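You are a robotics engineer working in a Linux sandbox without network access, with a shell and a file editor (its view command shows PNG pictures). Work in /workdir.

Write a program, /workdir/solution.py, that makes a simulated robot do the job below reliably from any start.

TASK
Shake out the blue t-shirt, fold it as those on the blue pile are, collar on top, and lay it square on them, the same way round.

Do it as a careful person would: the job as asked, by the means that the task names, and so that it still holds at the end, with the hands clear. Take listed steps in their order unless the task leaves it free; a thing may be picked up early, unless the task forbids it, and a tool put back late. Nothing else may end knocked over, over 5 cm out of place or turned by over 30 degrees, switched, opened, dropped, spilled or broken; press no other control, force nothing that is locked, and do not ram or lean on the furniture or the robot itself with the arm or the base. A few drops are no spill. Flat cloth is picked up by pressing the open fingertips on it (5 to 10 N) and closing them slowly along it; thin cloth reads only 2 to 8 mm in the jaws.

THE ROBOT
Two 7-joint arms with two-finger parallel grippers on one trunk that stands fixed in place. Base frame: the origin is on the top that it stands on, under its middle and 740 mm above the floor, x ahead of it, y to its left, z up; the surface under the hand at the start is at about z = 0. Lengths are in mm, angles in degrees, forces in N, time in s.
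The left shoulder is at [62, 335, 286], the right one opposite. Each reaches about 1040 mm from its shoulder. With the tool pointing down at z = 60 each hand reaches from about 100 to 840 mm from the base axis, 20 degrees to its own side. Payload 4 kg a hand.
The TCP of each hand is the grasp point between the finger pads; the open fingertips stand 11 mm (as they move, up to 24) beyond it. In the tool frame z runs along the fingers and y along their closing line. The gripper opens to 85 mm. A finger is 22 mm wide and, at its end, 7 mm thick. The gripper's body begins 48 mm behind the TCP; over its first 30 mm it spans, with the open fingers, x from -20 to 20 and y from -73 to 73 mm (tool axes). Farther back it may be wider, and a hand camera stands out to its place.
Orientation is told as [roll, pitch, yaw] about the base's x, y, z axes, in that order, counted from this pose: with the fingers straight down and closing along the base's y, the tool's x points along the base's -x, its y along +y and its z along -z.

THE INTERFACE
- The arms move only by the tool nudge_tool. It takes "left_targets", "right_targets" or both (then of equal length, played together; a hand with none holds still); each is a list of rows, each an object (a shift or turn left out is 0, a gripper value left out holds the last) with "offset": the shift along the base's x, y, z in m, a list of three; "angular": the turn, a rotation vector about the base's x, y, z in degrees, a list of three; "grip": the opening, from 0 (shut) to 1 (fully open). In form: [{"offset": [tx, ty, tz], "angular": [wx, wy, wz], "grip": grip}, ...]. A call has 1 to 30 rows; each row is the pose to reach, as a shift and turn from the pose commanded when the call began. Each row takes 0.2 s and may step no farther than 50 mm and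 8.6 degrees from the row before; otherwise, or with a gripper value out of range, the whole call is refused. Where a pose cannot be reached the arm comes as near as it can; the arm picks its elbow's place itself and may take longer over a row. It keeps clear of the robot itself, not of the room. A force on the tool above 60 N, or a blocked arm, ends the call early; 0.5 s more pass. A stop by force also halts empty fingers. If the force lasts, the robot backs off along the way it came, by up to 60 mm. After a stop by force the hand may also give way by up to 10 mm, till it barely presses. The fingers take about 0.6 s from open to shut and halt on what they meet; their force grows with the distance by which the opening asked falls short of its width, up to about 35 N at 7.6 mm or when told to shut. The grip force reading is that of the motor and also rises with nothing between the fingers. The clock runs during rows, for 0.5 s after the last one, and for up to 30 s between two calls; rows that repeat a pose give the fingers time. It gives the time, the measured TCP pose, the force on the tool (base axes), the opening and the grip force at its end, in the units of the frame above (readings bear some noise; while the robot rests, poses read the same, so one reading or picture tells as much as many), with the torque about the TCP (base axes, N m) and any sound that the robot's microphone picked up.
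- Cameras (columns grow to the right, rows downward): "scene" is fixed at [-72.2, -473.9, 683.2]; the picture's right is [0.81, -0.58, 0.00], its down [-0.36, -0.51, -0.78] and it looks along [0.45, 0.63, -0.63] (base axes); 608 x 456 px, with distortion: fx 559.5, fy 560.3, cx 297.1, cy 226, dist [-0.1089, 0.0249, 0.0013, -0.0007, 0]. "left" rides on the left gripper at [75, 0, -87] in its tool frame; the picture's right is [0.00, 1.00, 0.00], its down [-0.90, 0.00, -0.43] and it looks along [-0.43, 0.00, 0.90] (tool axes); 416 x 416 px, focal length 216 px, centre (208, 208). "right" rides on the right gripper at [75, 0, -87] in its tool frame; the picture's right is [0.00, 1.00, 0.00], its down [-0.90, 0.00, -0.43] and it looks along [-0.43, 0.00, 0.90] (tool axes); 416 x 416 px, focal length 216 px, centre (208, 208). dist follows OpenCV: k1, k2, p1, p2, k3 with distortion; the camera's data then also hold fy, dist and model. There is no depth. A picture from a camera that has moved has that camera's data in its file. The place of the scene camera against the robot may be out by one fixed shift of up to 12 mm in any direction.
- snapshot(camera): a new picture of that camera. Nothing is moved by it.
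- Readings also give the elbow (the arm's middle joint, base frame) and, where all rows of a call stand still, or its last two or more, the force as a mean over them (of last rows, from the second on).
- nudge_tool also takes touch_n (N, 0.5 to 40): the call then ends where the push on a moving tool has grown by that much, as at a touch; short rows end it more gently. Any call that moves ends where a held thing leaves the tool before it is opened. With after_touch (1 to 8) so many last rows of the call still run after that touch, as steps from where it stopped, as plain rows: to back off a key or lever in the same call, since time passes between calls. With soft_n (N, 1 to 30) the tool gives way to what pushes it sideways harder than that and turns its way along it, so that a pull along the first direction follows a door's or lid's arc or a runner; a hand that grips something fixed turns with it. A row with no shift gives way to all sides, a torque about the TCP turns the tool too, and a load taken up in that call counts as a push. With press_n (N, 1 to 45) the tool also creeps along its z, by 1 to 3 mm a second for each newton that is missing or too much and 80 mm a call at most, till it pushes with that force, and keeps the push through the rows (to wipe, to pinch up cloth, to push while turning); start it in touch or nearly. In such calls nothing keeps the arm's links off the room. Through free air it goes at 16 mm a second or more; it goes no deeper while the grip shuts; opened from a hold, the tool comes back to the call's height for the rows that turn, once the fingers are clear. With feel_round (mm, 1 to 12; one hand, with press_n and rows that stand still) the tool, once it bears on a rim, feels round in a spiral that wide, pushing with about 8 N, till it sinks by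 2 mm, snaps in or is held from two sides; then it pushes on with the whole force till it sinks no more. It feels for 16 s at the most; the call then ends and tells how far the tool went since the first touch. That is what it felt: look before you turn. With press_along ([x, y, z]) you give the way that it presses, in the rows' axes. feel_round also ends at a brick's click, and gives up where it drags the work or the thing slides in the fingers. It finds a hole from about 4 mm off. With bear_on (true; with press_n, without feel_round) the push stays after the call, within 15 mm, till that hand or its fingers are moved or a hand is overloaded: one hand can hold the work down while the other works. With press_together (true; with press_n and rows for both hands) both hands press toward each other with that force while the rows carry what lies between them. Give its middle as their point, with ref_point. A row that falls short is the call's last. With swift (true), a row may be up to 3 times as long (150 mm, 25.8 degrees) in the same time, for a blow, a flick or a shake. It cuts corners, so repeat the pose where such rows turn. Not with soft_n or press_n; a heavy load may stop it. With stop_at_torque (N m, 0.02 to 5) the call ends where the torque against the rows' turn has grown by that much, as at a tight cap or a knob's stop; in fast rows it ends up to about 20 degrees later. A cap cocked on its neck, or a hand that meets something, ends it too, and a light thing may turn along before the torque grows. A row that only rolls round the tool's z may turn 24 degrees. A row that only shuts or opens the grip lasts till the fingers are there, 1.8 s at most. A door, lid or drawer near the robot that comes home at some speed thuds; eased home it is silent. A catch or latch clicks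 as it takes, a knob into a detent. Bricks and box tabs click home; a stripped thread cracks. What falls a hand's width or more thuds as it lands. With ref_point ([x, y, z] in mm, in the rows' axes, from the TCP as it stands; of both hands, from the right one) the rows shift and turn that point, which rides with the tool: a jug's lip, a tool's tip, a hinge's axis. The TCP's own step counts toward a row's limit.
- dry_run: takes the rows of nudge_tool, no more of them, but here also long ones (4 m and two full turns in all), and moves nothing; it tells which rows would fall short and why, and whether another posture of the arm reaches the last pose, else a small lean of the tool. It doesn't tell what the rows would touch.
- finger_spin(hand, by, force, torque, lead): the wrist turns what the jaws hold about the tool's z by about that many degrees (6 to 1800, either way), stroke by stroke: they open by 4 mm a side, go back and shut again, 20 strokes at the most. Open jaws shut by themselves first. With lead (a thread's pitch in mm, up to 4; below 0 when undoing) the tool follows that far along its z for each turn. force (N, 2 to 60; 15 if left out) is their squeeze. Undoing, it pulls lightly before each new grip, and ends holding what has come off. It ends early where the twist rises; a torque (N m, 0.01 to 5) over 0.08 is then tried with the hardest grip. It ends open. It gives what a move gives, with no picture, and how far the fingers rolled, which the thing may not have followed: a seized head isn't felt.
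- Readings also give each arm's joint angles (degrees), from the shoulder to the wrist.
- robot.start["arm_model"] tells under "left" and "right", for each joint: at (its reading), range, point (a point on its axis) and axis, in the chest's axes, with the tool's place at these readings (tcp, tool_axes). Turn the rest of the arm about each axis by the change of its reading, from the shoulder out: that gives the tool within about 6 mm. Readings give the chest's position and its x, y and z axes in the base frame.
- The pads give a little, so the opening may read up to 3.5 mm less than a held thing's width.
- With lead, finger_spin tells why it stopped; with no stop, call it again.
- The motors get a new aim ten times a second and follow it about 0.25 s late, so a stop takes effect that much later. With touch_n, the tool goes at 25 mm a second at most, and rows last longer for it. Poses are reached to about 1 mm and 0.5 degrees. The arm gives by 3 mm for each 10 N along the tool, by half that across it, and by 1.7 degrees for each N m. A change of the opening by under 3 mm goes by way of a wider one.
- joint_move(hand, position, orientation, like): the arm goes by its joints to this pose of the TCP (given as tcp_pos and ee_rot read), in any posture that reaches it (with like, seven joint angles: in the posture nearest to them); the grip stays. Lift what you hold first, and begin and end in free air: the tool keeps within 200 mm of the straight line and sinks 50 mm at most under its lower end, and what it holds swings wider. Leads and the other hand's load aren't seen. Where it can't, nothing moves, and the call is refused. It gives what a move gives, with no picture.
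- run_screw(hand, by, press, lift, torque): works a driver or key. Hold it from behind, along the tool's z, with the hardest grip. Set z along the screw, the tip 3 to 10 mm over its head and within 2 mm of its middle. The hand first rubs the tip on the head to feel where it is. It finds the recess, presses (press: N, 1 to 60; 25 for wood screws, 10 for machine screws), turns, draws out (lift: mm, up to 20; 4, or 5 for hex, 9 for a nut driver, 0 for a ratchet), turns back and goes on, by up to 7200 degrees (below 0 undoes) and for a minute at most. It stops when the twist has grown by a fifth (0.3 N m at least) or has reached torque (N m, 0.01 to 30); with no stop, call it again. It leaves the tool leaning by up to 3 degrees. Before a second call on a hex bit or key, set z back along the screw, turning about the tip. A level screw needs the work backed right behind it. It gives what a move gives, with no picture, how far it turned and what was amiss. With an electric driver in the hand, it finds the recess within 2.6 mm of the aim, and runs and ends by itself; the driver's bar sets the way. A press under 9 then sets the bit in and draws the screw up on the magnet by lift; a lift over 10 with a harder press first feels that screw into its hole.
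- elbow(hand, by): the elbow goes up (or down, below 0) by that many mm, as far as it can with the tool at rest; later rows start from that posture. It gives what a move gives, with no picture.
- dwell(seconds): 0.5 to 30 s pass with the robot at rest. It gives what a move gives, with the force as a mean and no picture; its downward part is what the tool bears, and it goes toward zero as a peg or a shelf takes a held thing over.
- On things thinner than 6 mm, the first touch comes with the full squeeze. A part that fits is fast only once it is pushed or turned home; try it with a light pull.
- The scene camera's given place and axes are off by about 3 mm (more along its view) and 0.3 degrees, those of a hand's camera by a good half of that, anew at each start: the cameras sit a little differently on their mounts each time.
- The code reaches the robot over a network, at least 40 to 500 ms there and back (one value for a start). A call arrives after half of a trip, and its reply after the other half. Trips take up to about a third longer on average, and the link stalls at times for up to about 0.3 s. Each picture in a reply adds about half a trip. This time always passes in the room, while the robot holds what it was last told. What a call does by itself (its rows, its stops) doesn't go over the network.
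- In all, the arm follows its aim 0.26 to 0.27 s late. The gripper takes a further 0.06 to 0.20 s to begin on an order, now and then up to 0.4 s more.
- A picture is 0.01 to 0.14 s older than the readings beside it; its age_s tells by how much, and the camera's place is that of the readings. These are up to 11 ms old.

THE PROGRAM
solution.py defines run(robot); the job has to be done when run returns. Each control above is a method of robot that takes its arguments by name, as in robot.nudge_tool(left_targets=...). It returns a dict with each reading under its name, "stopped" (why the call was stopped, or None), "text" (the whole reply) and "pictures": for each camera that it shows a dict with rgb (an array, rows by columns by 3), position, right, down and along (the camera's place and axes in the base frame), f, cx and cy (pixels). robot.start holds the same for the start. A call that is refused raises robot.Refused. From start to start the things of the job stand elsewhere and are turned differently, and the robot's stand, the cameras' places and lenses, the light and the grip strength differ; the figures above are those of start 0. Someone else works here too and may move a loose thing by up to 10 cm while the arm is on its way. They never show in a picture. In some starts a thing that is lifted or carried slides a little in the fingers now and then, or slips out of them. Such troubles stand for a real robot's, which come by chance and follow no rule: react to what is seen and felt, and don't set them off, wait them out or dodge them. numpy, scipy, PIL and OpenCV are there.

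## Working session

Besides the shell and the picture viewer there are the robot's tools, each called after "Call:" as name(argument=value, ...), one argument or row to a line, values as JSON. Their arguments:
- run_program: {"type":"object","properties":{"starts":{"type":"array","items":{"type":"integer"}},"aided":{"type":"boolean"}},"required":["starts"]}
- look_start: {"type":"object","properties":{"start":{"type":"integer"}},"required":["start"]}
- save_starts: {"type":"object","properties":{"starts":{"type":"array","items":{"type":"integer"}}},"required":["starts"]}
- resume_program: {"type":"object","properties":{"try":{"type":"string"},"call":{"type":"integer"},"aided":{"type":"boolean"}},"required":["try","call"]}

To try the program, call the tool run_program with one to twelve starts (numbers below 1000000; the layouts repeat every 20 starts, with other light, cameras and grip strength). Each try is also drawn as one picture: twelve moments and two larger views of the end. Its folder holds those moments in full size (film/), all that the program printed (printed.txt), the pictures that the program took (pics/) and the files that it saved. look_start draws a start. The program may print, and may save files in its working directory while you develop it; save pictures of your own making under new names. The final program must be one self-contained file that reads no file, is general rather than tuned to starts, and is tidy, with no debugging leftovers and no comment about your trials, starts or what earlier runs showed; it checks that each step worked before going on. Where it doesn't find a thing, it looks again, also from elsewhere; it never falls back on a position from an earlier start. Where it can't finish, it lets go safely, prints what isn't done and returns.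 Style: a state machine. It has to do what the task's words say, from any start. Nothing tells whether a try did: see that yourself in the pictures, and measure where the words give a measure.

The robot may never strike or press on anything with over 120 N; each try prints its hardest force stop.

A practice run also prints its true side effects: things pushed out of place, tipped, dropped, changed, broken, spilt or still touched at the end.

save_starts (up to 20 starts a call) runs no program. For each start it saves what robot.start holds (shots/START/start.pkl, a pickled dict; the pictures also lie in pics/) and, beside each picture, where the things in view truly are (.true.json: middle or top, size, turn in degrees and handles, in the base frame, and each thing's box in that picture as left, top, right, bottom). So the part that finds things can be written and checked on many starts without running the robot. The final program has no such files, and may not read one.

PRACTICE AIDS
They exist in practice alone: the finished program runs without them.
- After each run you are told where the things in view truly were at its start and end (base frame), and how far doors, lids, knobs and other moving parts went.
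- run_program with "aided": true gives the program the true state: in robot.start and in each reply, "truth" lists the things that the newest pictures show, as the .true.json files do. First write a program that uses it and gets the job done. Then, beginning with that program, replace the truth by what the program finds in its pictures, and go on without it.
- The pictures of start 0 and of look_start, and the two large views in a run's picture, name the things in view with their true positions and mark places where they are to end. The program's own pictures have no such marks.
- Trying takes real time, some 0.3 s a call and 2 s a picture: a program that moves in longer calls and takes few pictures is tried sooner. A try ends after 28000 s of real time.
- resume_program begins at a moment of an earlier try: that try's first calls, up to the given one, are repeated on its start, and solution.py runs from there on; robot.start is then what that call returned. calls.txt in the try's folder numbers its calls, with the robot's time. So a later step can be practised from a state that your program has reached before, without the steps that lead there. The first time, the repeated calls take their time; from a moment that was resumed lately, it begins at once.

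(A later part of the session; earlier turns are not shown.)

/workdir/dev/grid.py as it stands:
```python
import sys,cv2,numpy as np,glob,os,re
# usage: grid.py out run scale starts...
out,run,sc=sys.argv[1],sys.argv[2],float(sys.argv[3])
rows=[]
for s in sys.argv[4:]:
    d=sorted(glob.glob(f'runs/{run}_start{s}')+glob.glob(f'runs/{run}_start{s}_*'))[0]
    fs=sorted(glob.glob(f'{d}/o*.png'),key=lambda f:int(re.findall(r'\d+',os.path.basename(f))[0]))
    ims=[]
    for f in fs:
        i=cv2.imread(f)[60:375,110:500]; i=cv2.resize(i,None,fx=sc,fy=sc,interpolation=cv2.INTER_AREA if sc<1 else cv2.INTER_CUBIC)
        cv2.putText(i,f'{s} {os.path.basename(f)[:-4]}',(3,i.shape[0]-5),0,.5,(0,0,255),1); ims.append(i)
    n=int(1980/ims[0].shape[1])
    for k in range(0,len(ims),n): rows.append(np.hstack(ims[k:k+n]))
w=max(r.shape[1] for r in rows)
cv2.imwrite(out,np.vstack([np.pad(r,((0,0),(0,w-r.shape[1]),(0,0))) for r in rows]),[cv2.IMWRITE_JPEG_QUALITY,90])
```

View /workdir/pics/m.jpg

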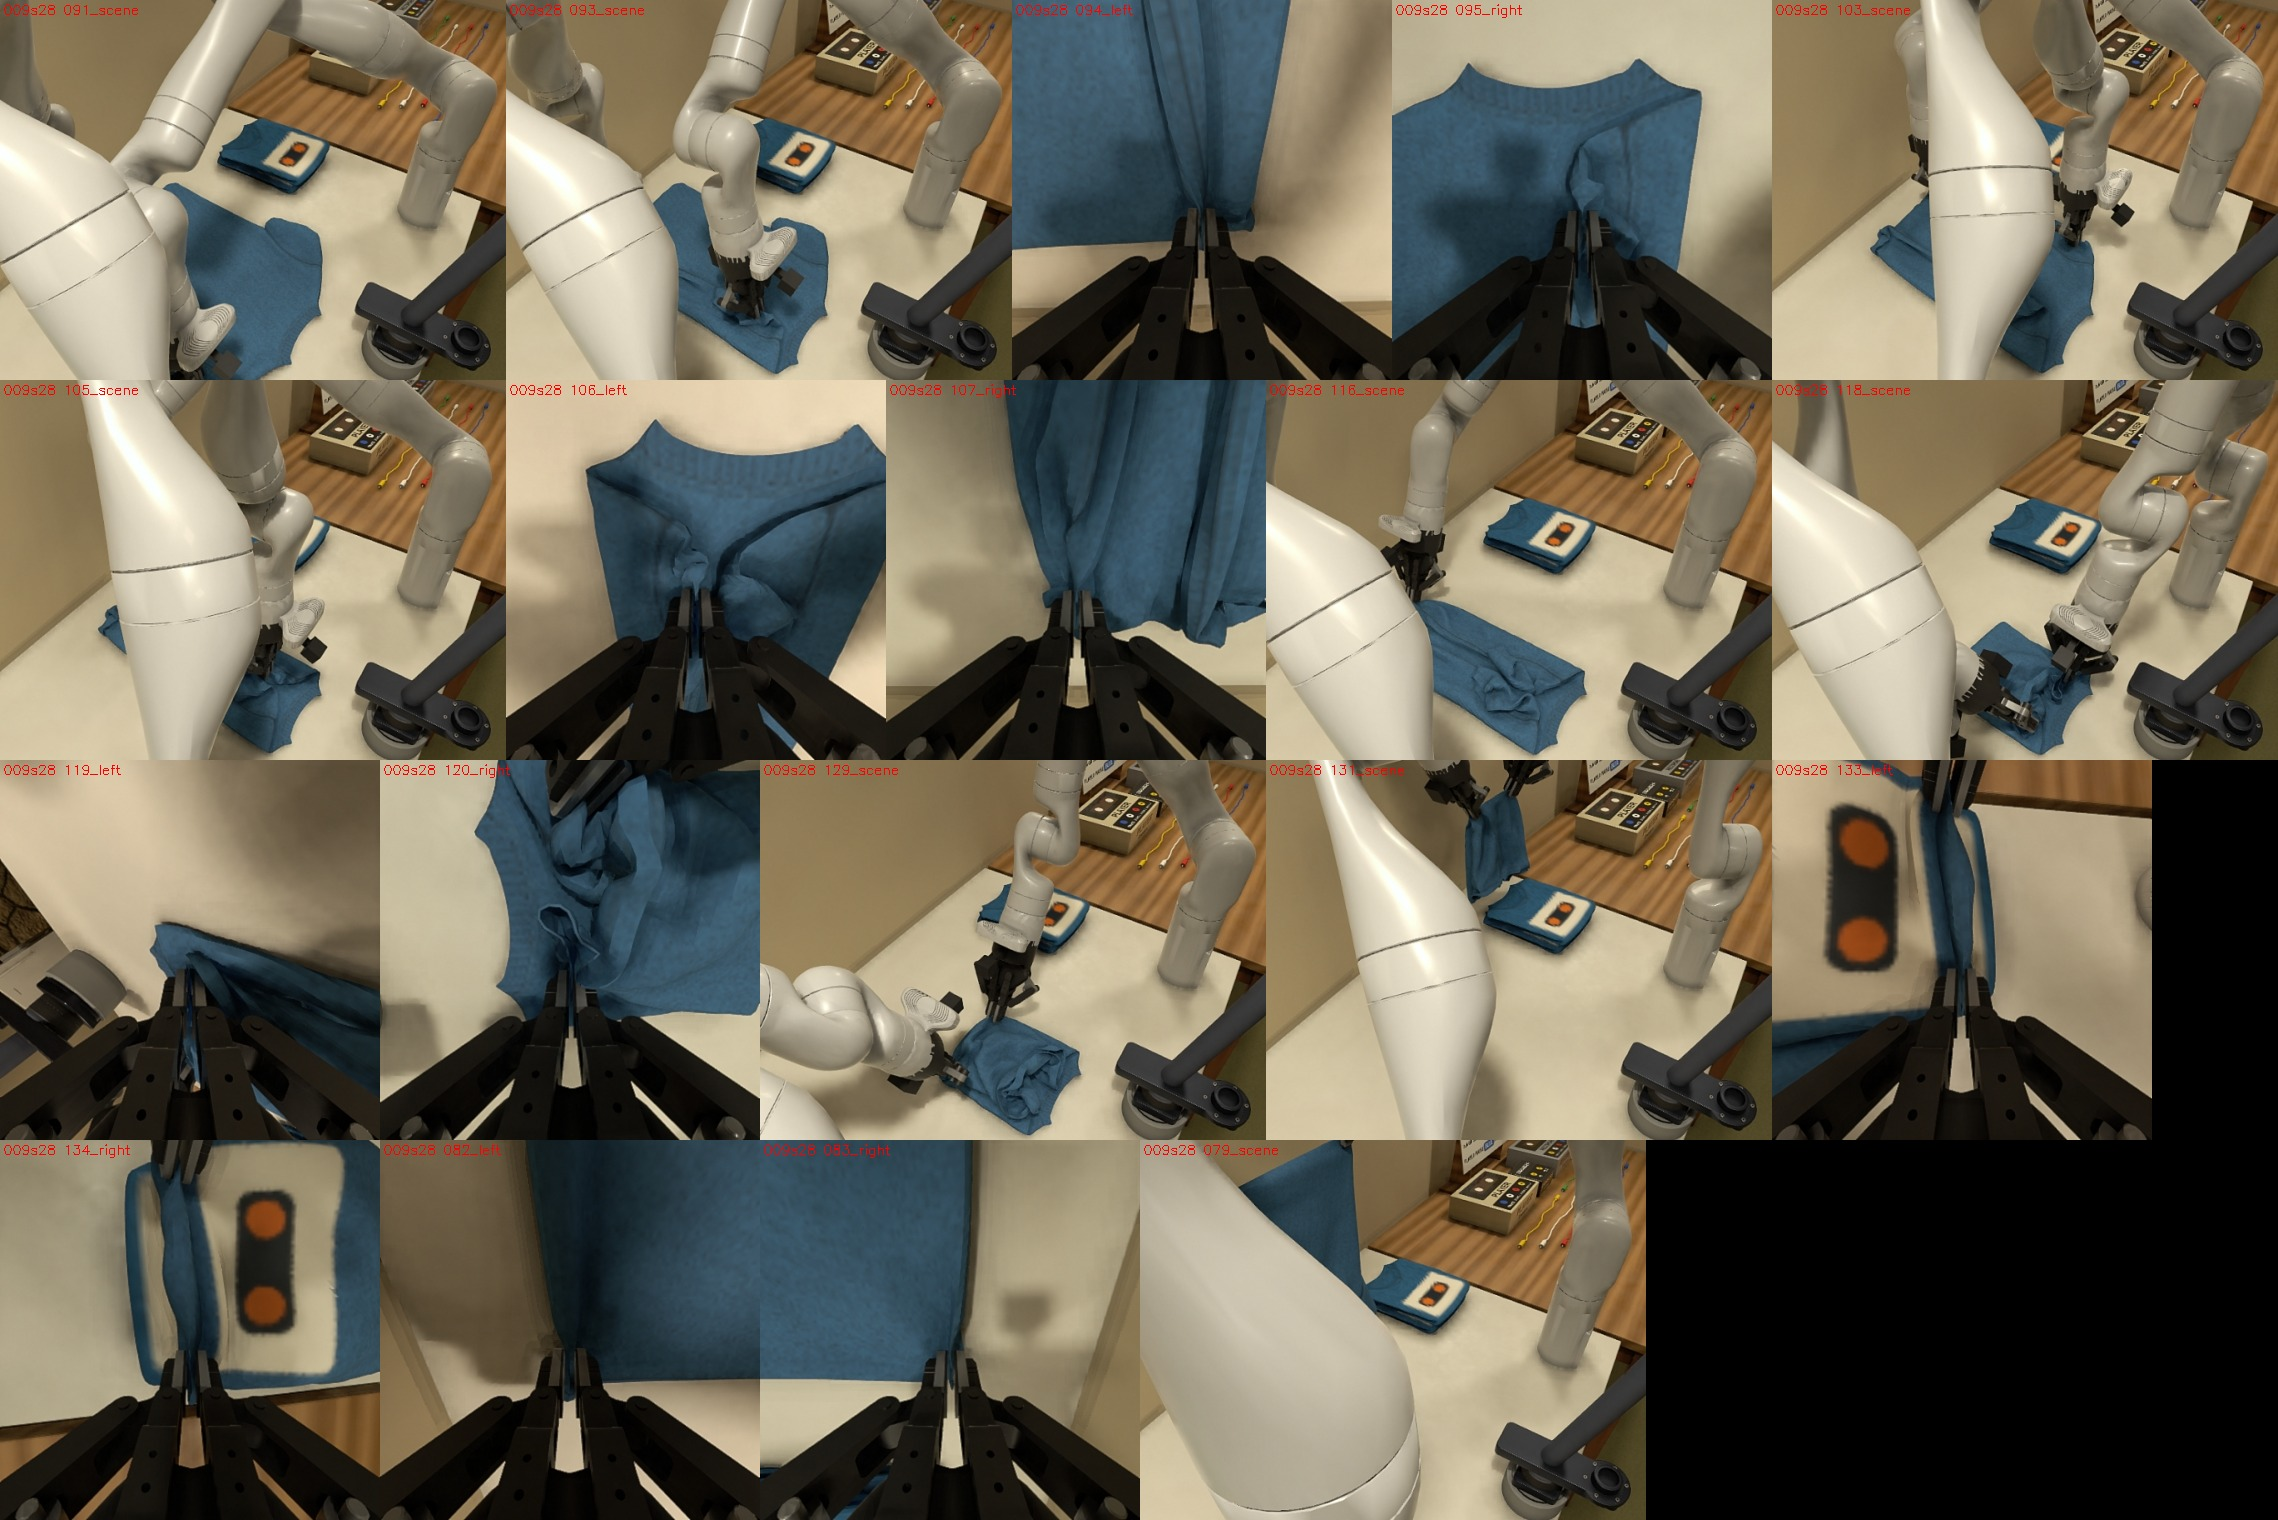

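View /workdir/runs/009_start28/film.png

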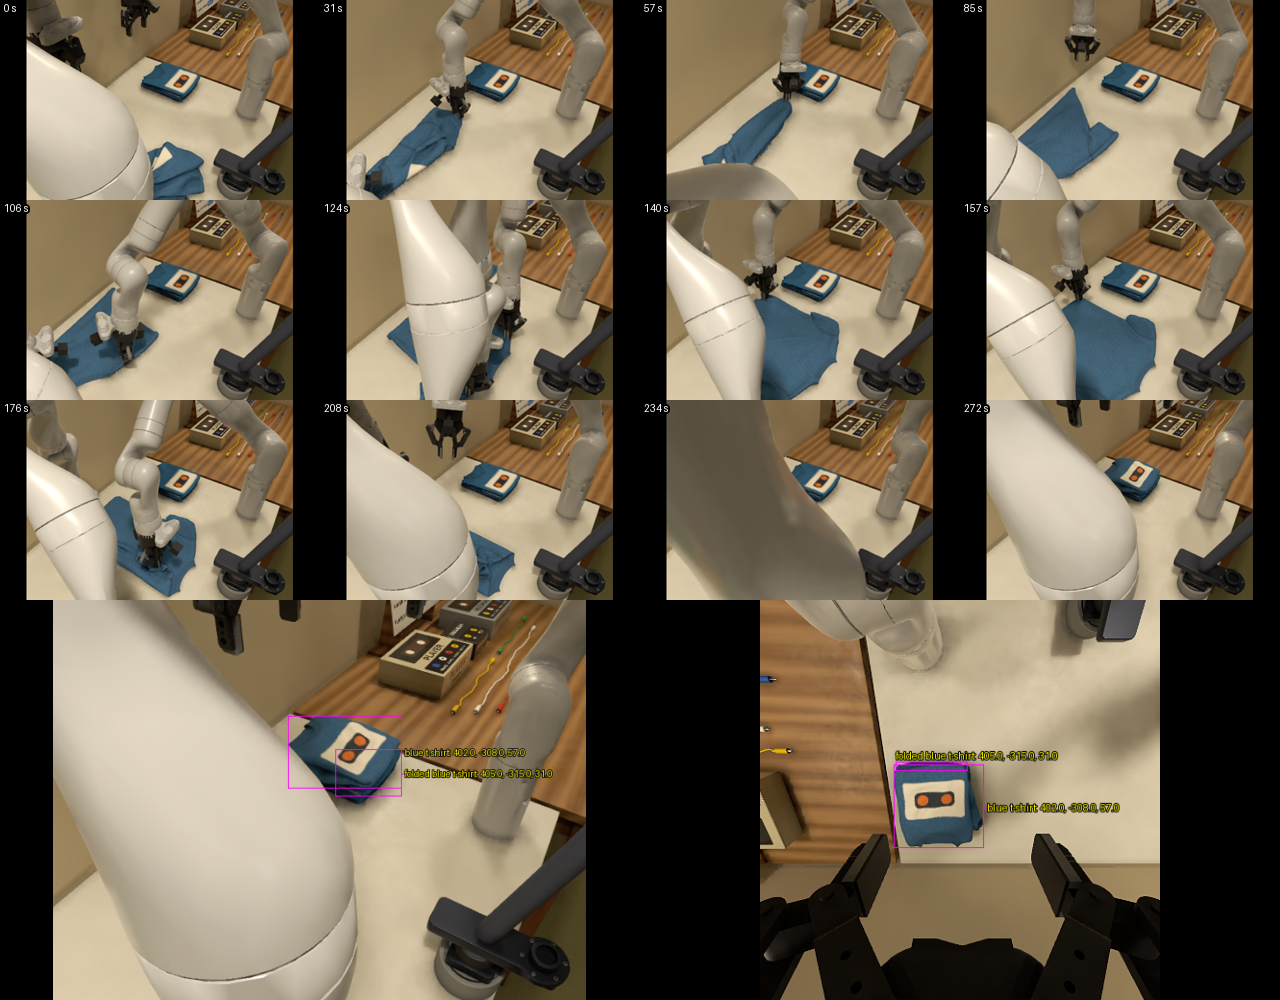

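```bash
cd /workdir && python dev/grid.py pics/g.jpg 009 0.84 20 33; grep -E "nudge9P|PINCH" runs/009_start20/log.txt runs/009_start33/log.txt | cut -c14-235 | head -44
```

```text
t20/log.txt:PINCH room 38 cost 0.4 {'left': [227.0, 77.0, 8.0, 0.0, -0.0, -34.0]}
t20/log.txt:7 [pick_up] nudge9P t=17.5 w=34 c=0.0 | L 223 72 28 r 0 -0 -34 F -0 1 4 o=2.7 q 42 34 -21 132 39 19 118 | R 390 -490 353 r -0 0 -50 F 0 -0 1 o=42.2 q -5 8 24 90 -3 83 160
t20/log.txt:PINCH room 40 cost 0.4 {'right': [322.0, -35.0, 5.0, 0.0, 0.0, 23.0]}
t20/log.txt:14 [take_tail] nudge9P t=39.6 w=32 c=0.0 | L 381 343 39 r -7 7 44 F -0 -1 0 o=2.3 q -27 34 -20 128 5 21 140 | R 326 -40 29 r 0 -1 23 F -0 1 5 o=7.0 q 39 38 -12 117 16 26 141
t20/log.txt:PINCH room 55 cost 0.1 {'left': [423.0, 184.0, 5.0, 0.0, 0.0, 63.0]}
t20/log.txt:23 [take_tail] nudge9P t=66.1 w=31 c=0.0 | L 419 184 28 r -1 0 63 F 2 -1 6 o=6.0 q 8 39 -19 118 27 27 70 | R 379 -165 39 r 7 7 -44 F 0 0 1 o=3.1 q 9 34 -13 127 -8 17 123
t20/log.txt:PINCH room 32 cost 0.4 {'right': [300.0, -29.0, 5.0, 0.0, 0.0, 35.0]}
t20/log.txt:32 [take_tail] nudge9P t=93.5 w=25 c=0.0 | L 380 342 39 r -7 7 44 F -0 -1 -0 o=5.3 q -32 36 -28 128 17 21 128 | R 302 -35 26 r 0 -0 35 F -2 0 8 o=0.0 q 34 39 -22 119 32 27 134
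t20/log.txt:PINCH room 58 cost 0.2 {'left': [396.0, 332.0, 8.0, 0.0, 0.0, 87.0]}
t20/log.txt:41 [pick_up] nudge9P t=110.7 w=22 c=0.0 | L 391 333 30 r -0 0 87 F 0 0 6 o=6.3 q -19 36 -24 128 38 22 57 | R 389 -491 352 r -0 0 -50 F 0 0 1 o=42.4 q -23 8 4 90 -0 83 157
t20/log.txt:PINCH room 55 cost 0.1 {'right': [420.0, -44.0, 5.0, 0.0, -0.0, -30.0]}
t20/log.txt:48 [take_tail] nudge9P t=131.8 w=24 c=0.0 | L 380 345 38 r -8 7 45 F 0 -1 2 o=5.9 q -43 41 -43 128 40 26 106 | R 427 -38 26 r 0 0 -30 F -1 -1 7 o=0.1 q 26 45 -19 101 22 37 92
t20/log.txt:PINCH room 58 cost 0.2 {'left': [424.0, 185.0, 8.0, -0.0, 0.0, 95.0]}
t20/log.txt:59 [pick_up] nudge9P t=158.4 w=19 c=0.0 | L 418 185 30 r -0 0 95 F 1 1 3 o=0.1 q 20 37 -3 118 4 25 59 | R 390 -490 353 r 0 -0 -50 F 1 0 -0 o=42.9 q -25 7 1 90 -0 82 156
t33/log.txt:PINCH room 33 cost 1.0 {'left': [183.0, 173.0, 8.0, 6.0, -12.0, 117.0]}
t33/log.txt:5 [pick_up] nudge9P t=11.1 w=30 c=0.0 | L 180 166 29 r -0 -14 117 F 0 1 5 o=2.5 q 38 36 -24 138 33 28 -29 | R 390 -489 354 r 0 0 -50 F 0 0 1 o=42.0 q -33 8 -8 90 1 83 155
t33/log.txt:PINCH room 55 cost 0.3 {'right': [207.0, -32.0, 5.0, -0.0, -0.0, -109.0]}
t33/log.txt:12 [take_tail] nudge9P t=34.8 w=27 c=0.0 | L 330 396 39 r -7 7 44 F 0 -0 0 o=2.5 q -45 35 -28 133 18 20 139 | R 212 -32 26 r -0 0 -108 F -2 1 8 o=0.0 q 51 36 -16 127 26 20 -17
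t33/log.txt:PINCH room 48 cost 0.3 {'left': [351.0, 382.0, 8.0, -0.0, 0.0, 103.0]}
t33/log.txt:21 [pick_up] nudge9P t=54.3 w=27 c=0.0 | L 345 382 28 r 0 0 104 F -0 1 7 o=2.2 q -28 34 -23 135 44 18 43 | R 390 -489 353 r 0 -0 -50 F 0 -0 0 o=42.4 q -18 7 10 91 -1 82 157
t33/log.txt:PINCH room 55 cost 0.0 {'right': [303.0, -26.0, 5.0, 0.0, -0.0, -55.0]}
t33/log.txt:28 [take_tail] nudge9P t=75.8 w=27 c=0.0 | L 329 395 40 r -8 7 44 F 1 -0 -1 o=2.2 q -66 50 -62 133 60 38 95 | R 311 -23 26 r 0 0 -55 F -2 0 6 o=2.6 q 41 39 -14 116 19 27 57
t33/log.txt:PINCH room 47 cost 0.2 {'left': [328.0, 332.0, 5.0, 4.0, 5.0, 50.0]}
t33/log.txt:39 [take_tail] nudge9P t=110.3 w=18 c=0.0 | L 325 339 26 r -1 7 50 F 1 -2 5 o=2.0 q -8 32 1 136 -18 17 156 | R 329 -112 40 r 7 7 -45 F 0 -0 0 o=2.4 q 17 34 -20 130 13 12 90
t33/log.txt:PINCH room 2 cost 12.4 {'left': [254.0, 43.0, 4.0, 0.0, 0.0, 11.0], 'right': [464.0, -99.0, 4.0, -0.0, -0.0, -90.0]}
t33/log.txt:50 [survey] nudge9P t=139.0 w=20 c=0.0 | L 256 36 26 r 0 0 11 F 1 2 6 o=1.6 q 49 36 -9 124 14 22 100 | R 470 -98 27 r -0 1 -90 F -2 0 6 o=5.5 q 24 44 -7 101 8 36 54
t33/log.txt:PINCH room 17 cost 3.9 {'left': [227.0, 277.0, 4.0, -0.0, -28.0, 90.0], 'right': [216.0, -41.0, 4.0, -0.0, -0.0, -104.0]}
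t33/log.txt:61 [survey] nudge9P t=170.1 w=30 c=0.0 | L 221 266 30 r 0 -28 90 F 2 -0 6 o=3.2 q 48 39 -7 141 42 32 -6 | R 222 -42 28 r -0 0 -105 F -2 1 5 o=2.5 q 54 34 -8 128 13 18 2
t33/log.txt:PINCH room 18 cost 4.9 {'left': [197.0, 2.0, 4.0, 0.0, 0.0, 62.0], 'right': [467.0, -69.0, 4.0, -10.0, 18.0, -60.0]}
t33/log.txt:72 [survey] nudge9P t=200.8 w=27 c=0.0 | L 204 -1 27 r 0 0 62 F -1 2 7 o=6.4 q 61 36 -8 122 11 22 41 | R 468 -61 29 r 0 -21 -60 F -3 -0 6 o=8.5 q 43 48 -5 94 33 49 49
t33/log.txt:PINCH room 55 cost 0.4 {'right': [294.0, -3.0, 5.0, -0.0, -0.0, -135.0]}
t33/log.txt:84 [take_tail] nudge9P t=238.0 w=24 c=0.0 | L 331 395 39 r -7 7 44 F -0 0 1 o=6.0 q -29 31 -7 134 -17 20 175 | R 298 -8 26 r 0 0 -135 F -2 0 5 o=3.6 q 51 38 -4 115 5 26 -13
t33/log.txt:PINCH room 10 cost 25.6 {'left': [284.0, 124.0, 4.0, -4.0, 6.0, 126.0], 'right': [413.0, -59.0, 4.0, 4.0, -6.0, -54.0]}
t33/log.txt:95 [lay_out] nudge9P t=270.4 w=27 c=0.0 | L 296 135 28 r -0 7 125 F -1 -2 6 o=2.2 q 34 32 -5 140 20 2 -2 | R 428 -53 27 r -0 7 -54 F -2 -1 7 o=5.9 q 38 43 8 103 -21 37 111
t33/log.txt:PINCH room 14 cost 3.9 {'right': [233.0, 264.0, 4.0, 7.0, -0.0, -4.0], 'left': [464.0, 207.0, 4.0, -7.0, 0.0, -4.0]}
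t33/log.txt:114 [fold_side] nudge9P t=307.5 w=21 c=0.0 | L 460 193 29 r -0 -7 -4 F -0 1 4 o=6.7 q 14 38 -8 118 21 19 144 | R 237 251 27 r 0 7 -4 F -0 1 5 o=2.3 q 63 58 -14 67 6 57 102
t33/log.txt:PINCH room 28 cost 1.6 {'left': [194.0, -92.0, 4.0, 0.0, -0.0, -5.0], 'right': [449.0, -77.0, 4.0, -7.0, 1.0, -5.0]}
t33/log.txt:125 [fold_side] nudge9P t=326.3 w=26 c=0.0 | L 196 -79 27 r -0 0 -5 F -0 -2 5 o=7.4 q 58 42 -19 109 24 33 92 | R 449 -62 29 r -0 -7 -5 F -1 -1 7 o=6.4 q 36 41 -2 106 14 28 125
```

View /workdir/pics/g.jpg

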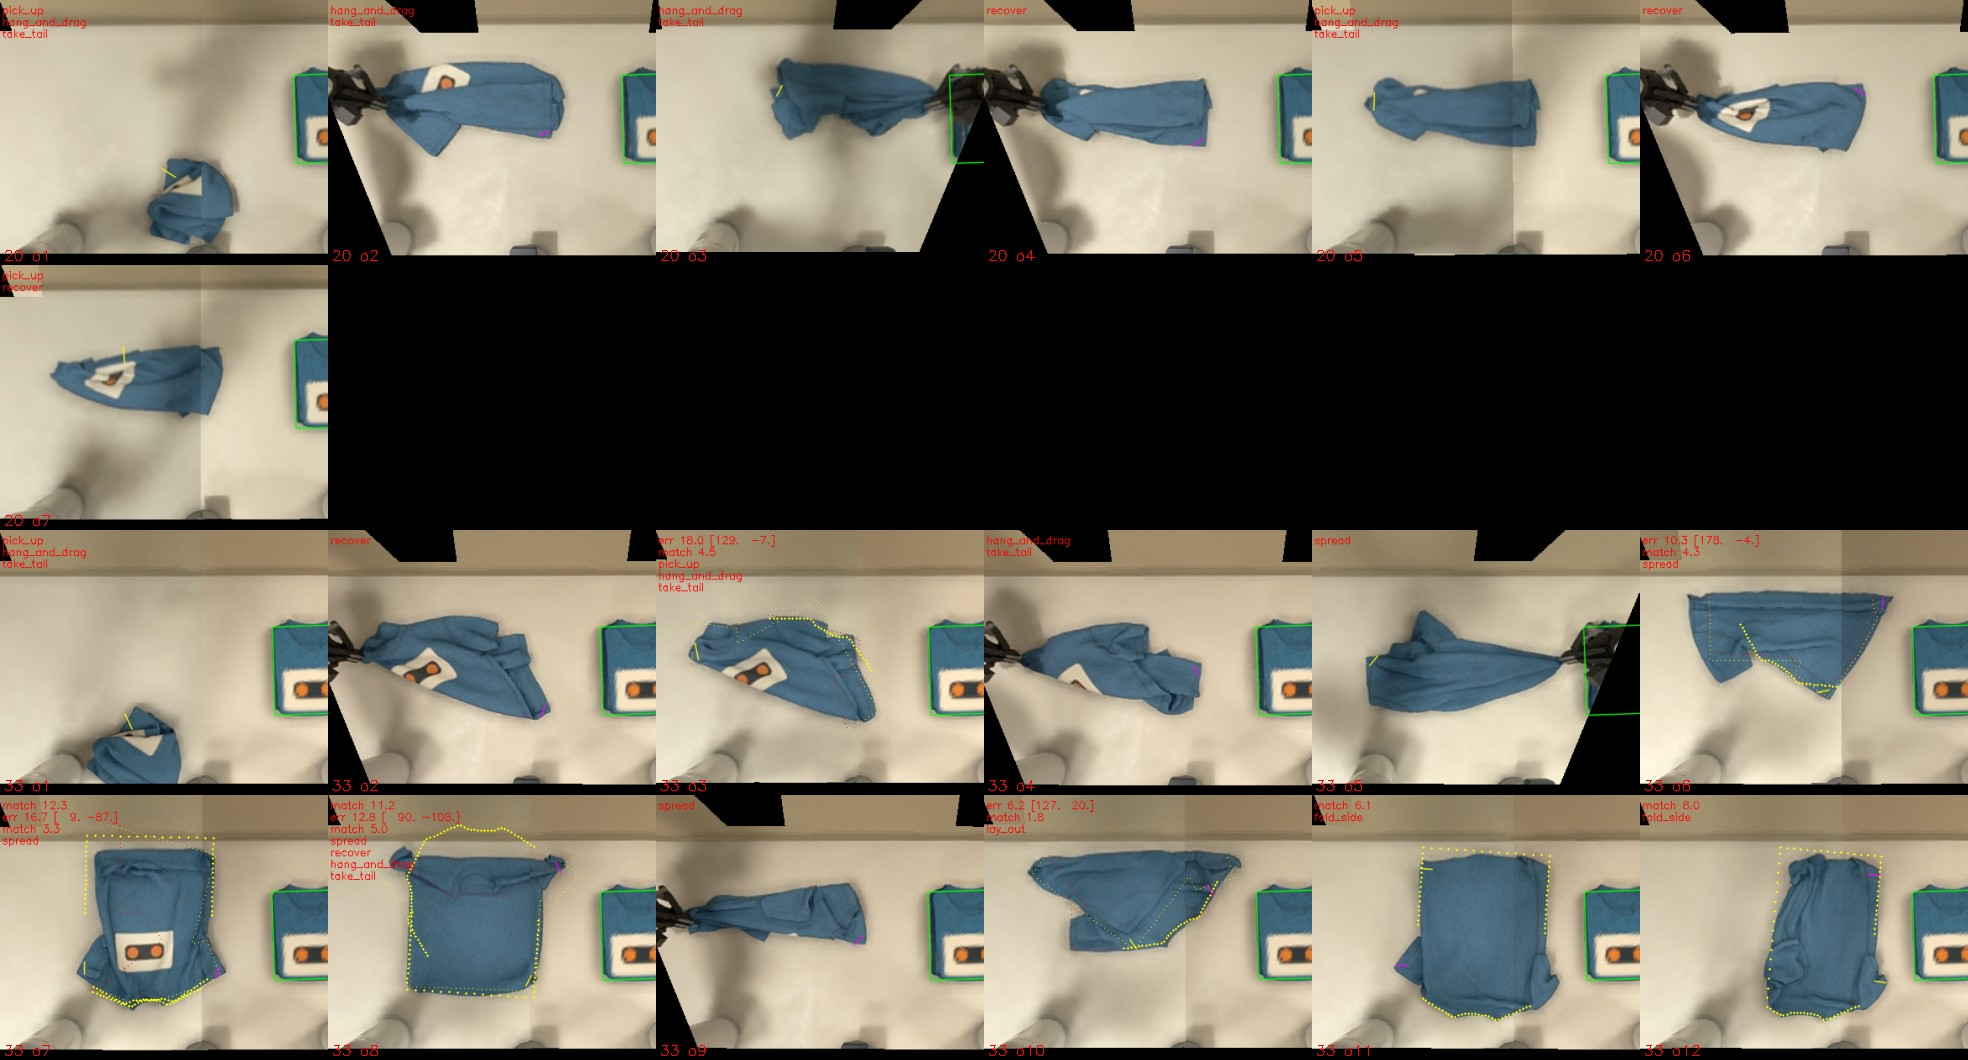

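```bash
cd /workdir && python dev/big.py pics/m.jpg 3 009_start33:{7,8,10,11,12} 009_start28:4; sed -n '/LOOK 10/,/LOOK 11/p' runs/009_start33/log.txt | cut -c1-215; sed -n '/LOOK 9/,$p' runs/009_start24/log.txt | cut -c1-215
```

```text
LOOK 10 call 93 wall 530.0 pile (array([ 306., -263.]), 1.5) area 75544.0
LIE 6.2 [127.  20. 180. 500. 124.]
MATCH 35 1.8 [316.   9.] 35.7
== lay_out
PINCH room 10 cost 25.6 {'left': [284.0, 124.0, 4.0, -4.0, 6.0, 126.0], 'right': [413.0, -59.0, 4.0, 4.0, -6.0, -54.0]}
94 [lay_out] nudge21 t=267.8 w=10 c=1.2 | L 283 127 33 r -0 7 126 F 1 0 1 o=29.6 q 37 30 -5 140 18 2 -4 | R 416 -62 34 r -0 7 -54 F -0 -0 -0 o=30.1 q 38 41 8 106 -21 36 112
95 [lay_out] nudge9P t=270.4 w=27 c=0.0 | L 296 135 28 r -0 7 125 F -1 -2 6 o=2.2 q 34 32 -5 140 20 2 -2 | R 428 -53 27 r -0 7 -54 F -2 -1 7 o=5.9 q 38 43 8 103 -21 37 111
97 [lay_out] nudge13 t=274.5 w=44 c=0.1 | L 320 202 415 r 0 10 91 F -0 0 0 o=2.2 q -13 -6 -25 92 -12 91 77 | R 319 -20 416 r 0 10 -89 F 0 1 -1 o=5.2 q 55 7 12 80 -9 86 48
98 [lay_out] nudge2T t=276.6 w=18 c=0.0 | L 321 216 420 r 0 0 90 F -0 -2 -1 o=2.2 q -10 -4 -30 89 -2 94 69 | R 320 -42 418 r 0 10 -89 F -0 2 -0 o=5.2 q 53 4 13 82 -8 87 50 STOP stopped in row 2 (left hand): the forc
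99 [lay_out] nudge1 t=277.6 w=8 c=0.0 | L 320 211 418 r 0 0 90 F 0 -1 0 o=2.2 q -10 -4 -31 89 -2 94 68 | R 320 -35 418 r 0 10 -89 F -0 1 -0 o=5.2 q 54 5 12 82 -8 87 49
102 [lay_out] nudge5S t=280.4 w=23 c=0.0 | L 318 210 418 r 0 0 90 F 0 -1 0 o=2.2 q -8 -4 -30 89 -2 94 68 | R 319 -34 419 r -0 10 -90 F -0 1 0 o=5.2 q 52 5 11 81 -9 87 49
104 [lay_out] nudge27 t=287.2 w=49 c=0.1 | L 147 203 33 r 10 -20 89 F 1 -1 2 o=2.0 q 42 37 -23 139 28 31 -1 | R 148 -34 33 r -10 10 -91 F -0 1 1 o=3.6 q 42 35 -23 137 -10 6 40
108 [lay_out] nudge11 t=291.6 w=19 c=0.0 | L 147 204 162 r 10 -20 89 F 1 -0 -0 o=30.4 q 26 14 -38 131 10 60 18 | R 149 -35 164 r -10 10 -91 F 1 -0 1 o=29.9 q 39 12 -23 128 -15 38 40
== survey
109 [survey] nudge14 t=295.2 w=3 c=0.0 | L 294 175 479 r 0 -0 0 F -1 -0 -0 o=84.8 q 10 -3 -22 77 -1 105 148 | R 294 -176 478 r 0 0 -0 F 1 0 0 o=85.1 q 25 -3 -7 78 -0 105 147
LOOK 11 call 111 wall 530.0 pile (array([ 306., -263.]), 1.9) area 111408.0
LOOK 9 call 105 wall 628.0 pile (array([ 404., -361.]), 2.0) area 33536.0
== place
PINCH room 17 cost 24.1 {'left': [344.0, 114.0, 16.0, 3.0, 28.0, 84.0], 'right': [339.0, -14.0, 16.0, -2.0, -21.0, -96.0]}
106 [place] nudge18 t=249.6 w=7 c=0.7 | L 345 124 44 r -0 28 84 F 1 0 0 o=46.3 q -6 39 -24 133 -60 15 143 | R 338 -23 46 r -0 21 -96 F 1 -0 -1 o=46.6 q 20 36 -22 128 -37 5 85
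107 [place] nudge9P t=252.1 w=25 c=0.0 | L 323 127 36 r -0 28 84 F 1 -1 3 o=4.6 q -15 44 -36 137 -66 4 149 | R 316 -20 35 r 0 21 -96 F 0 -0 3 o=2.2 q 20 39 -26 131 -38 -2 84
109 [place] nudge28 t=258.9 w=73 c=0.0 | L 522 -282 280 r -1 30 88 F 0 0 0 o=4.4 q 41 54 -14 35 -10 70 46 | R 525 -429 280 r -1 20 -92 F -0 -1 -0 o=2.2 q -6 31 30 77 -31 89 127
111 [place] nudge16 t=263.2 w=40 c=0.0 | L 329 -288 79 r -1 30 88 F 0 -0 0 o=4.4 q 51 49 -15 87 -13 20 44 | R 334 -435 82 r -0 20 -92 F 1 -0 1 o=2.2 q -16 31 29 125 -39 50 164
114 [place] nudge11 t=266.7 w=27 c=0.0 | L 330 -288 210 r -1 30 88 F 0 1 -0 o=29.6 q 53 38 -12 79 -12 38 39 | R 336 -433 210 r -0 20 -92 F 0 0 -0 o=29.6 q -18 14 23 115 -22 67 141
== check
115 [check] nudge14 t=270.4 w=2 c=0.0 | L 295 56 478 r 0 -0 0 F 0 0 0 o=84.8 q 30 9 -24 66 4 106 126 | R 293 -297 482 r -0 -0 0 F 0 -0 1 o=85.2 q 8 -9 -0 82 0 106 172
LOOK 10 call 117 wall 628.0 pile (array([ 404., -361.]), 2.0) area 1092.0
```

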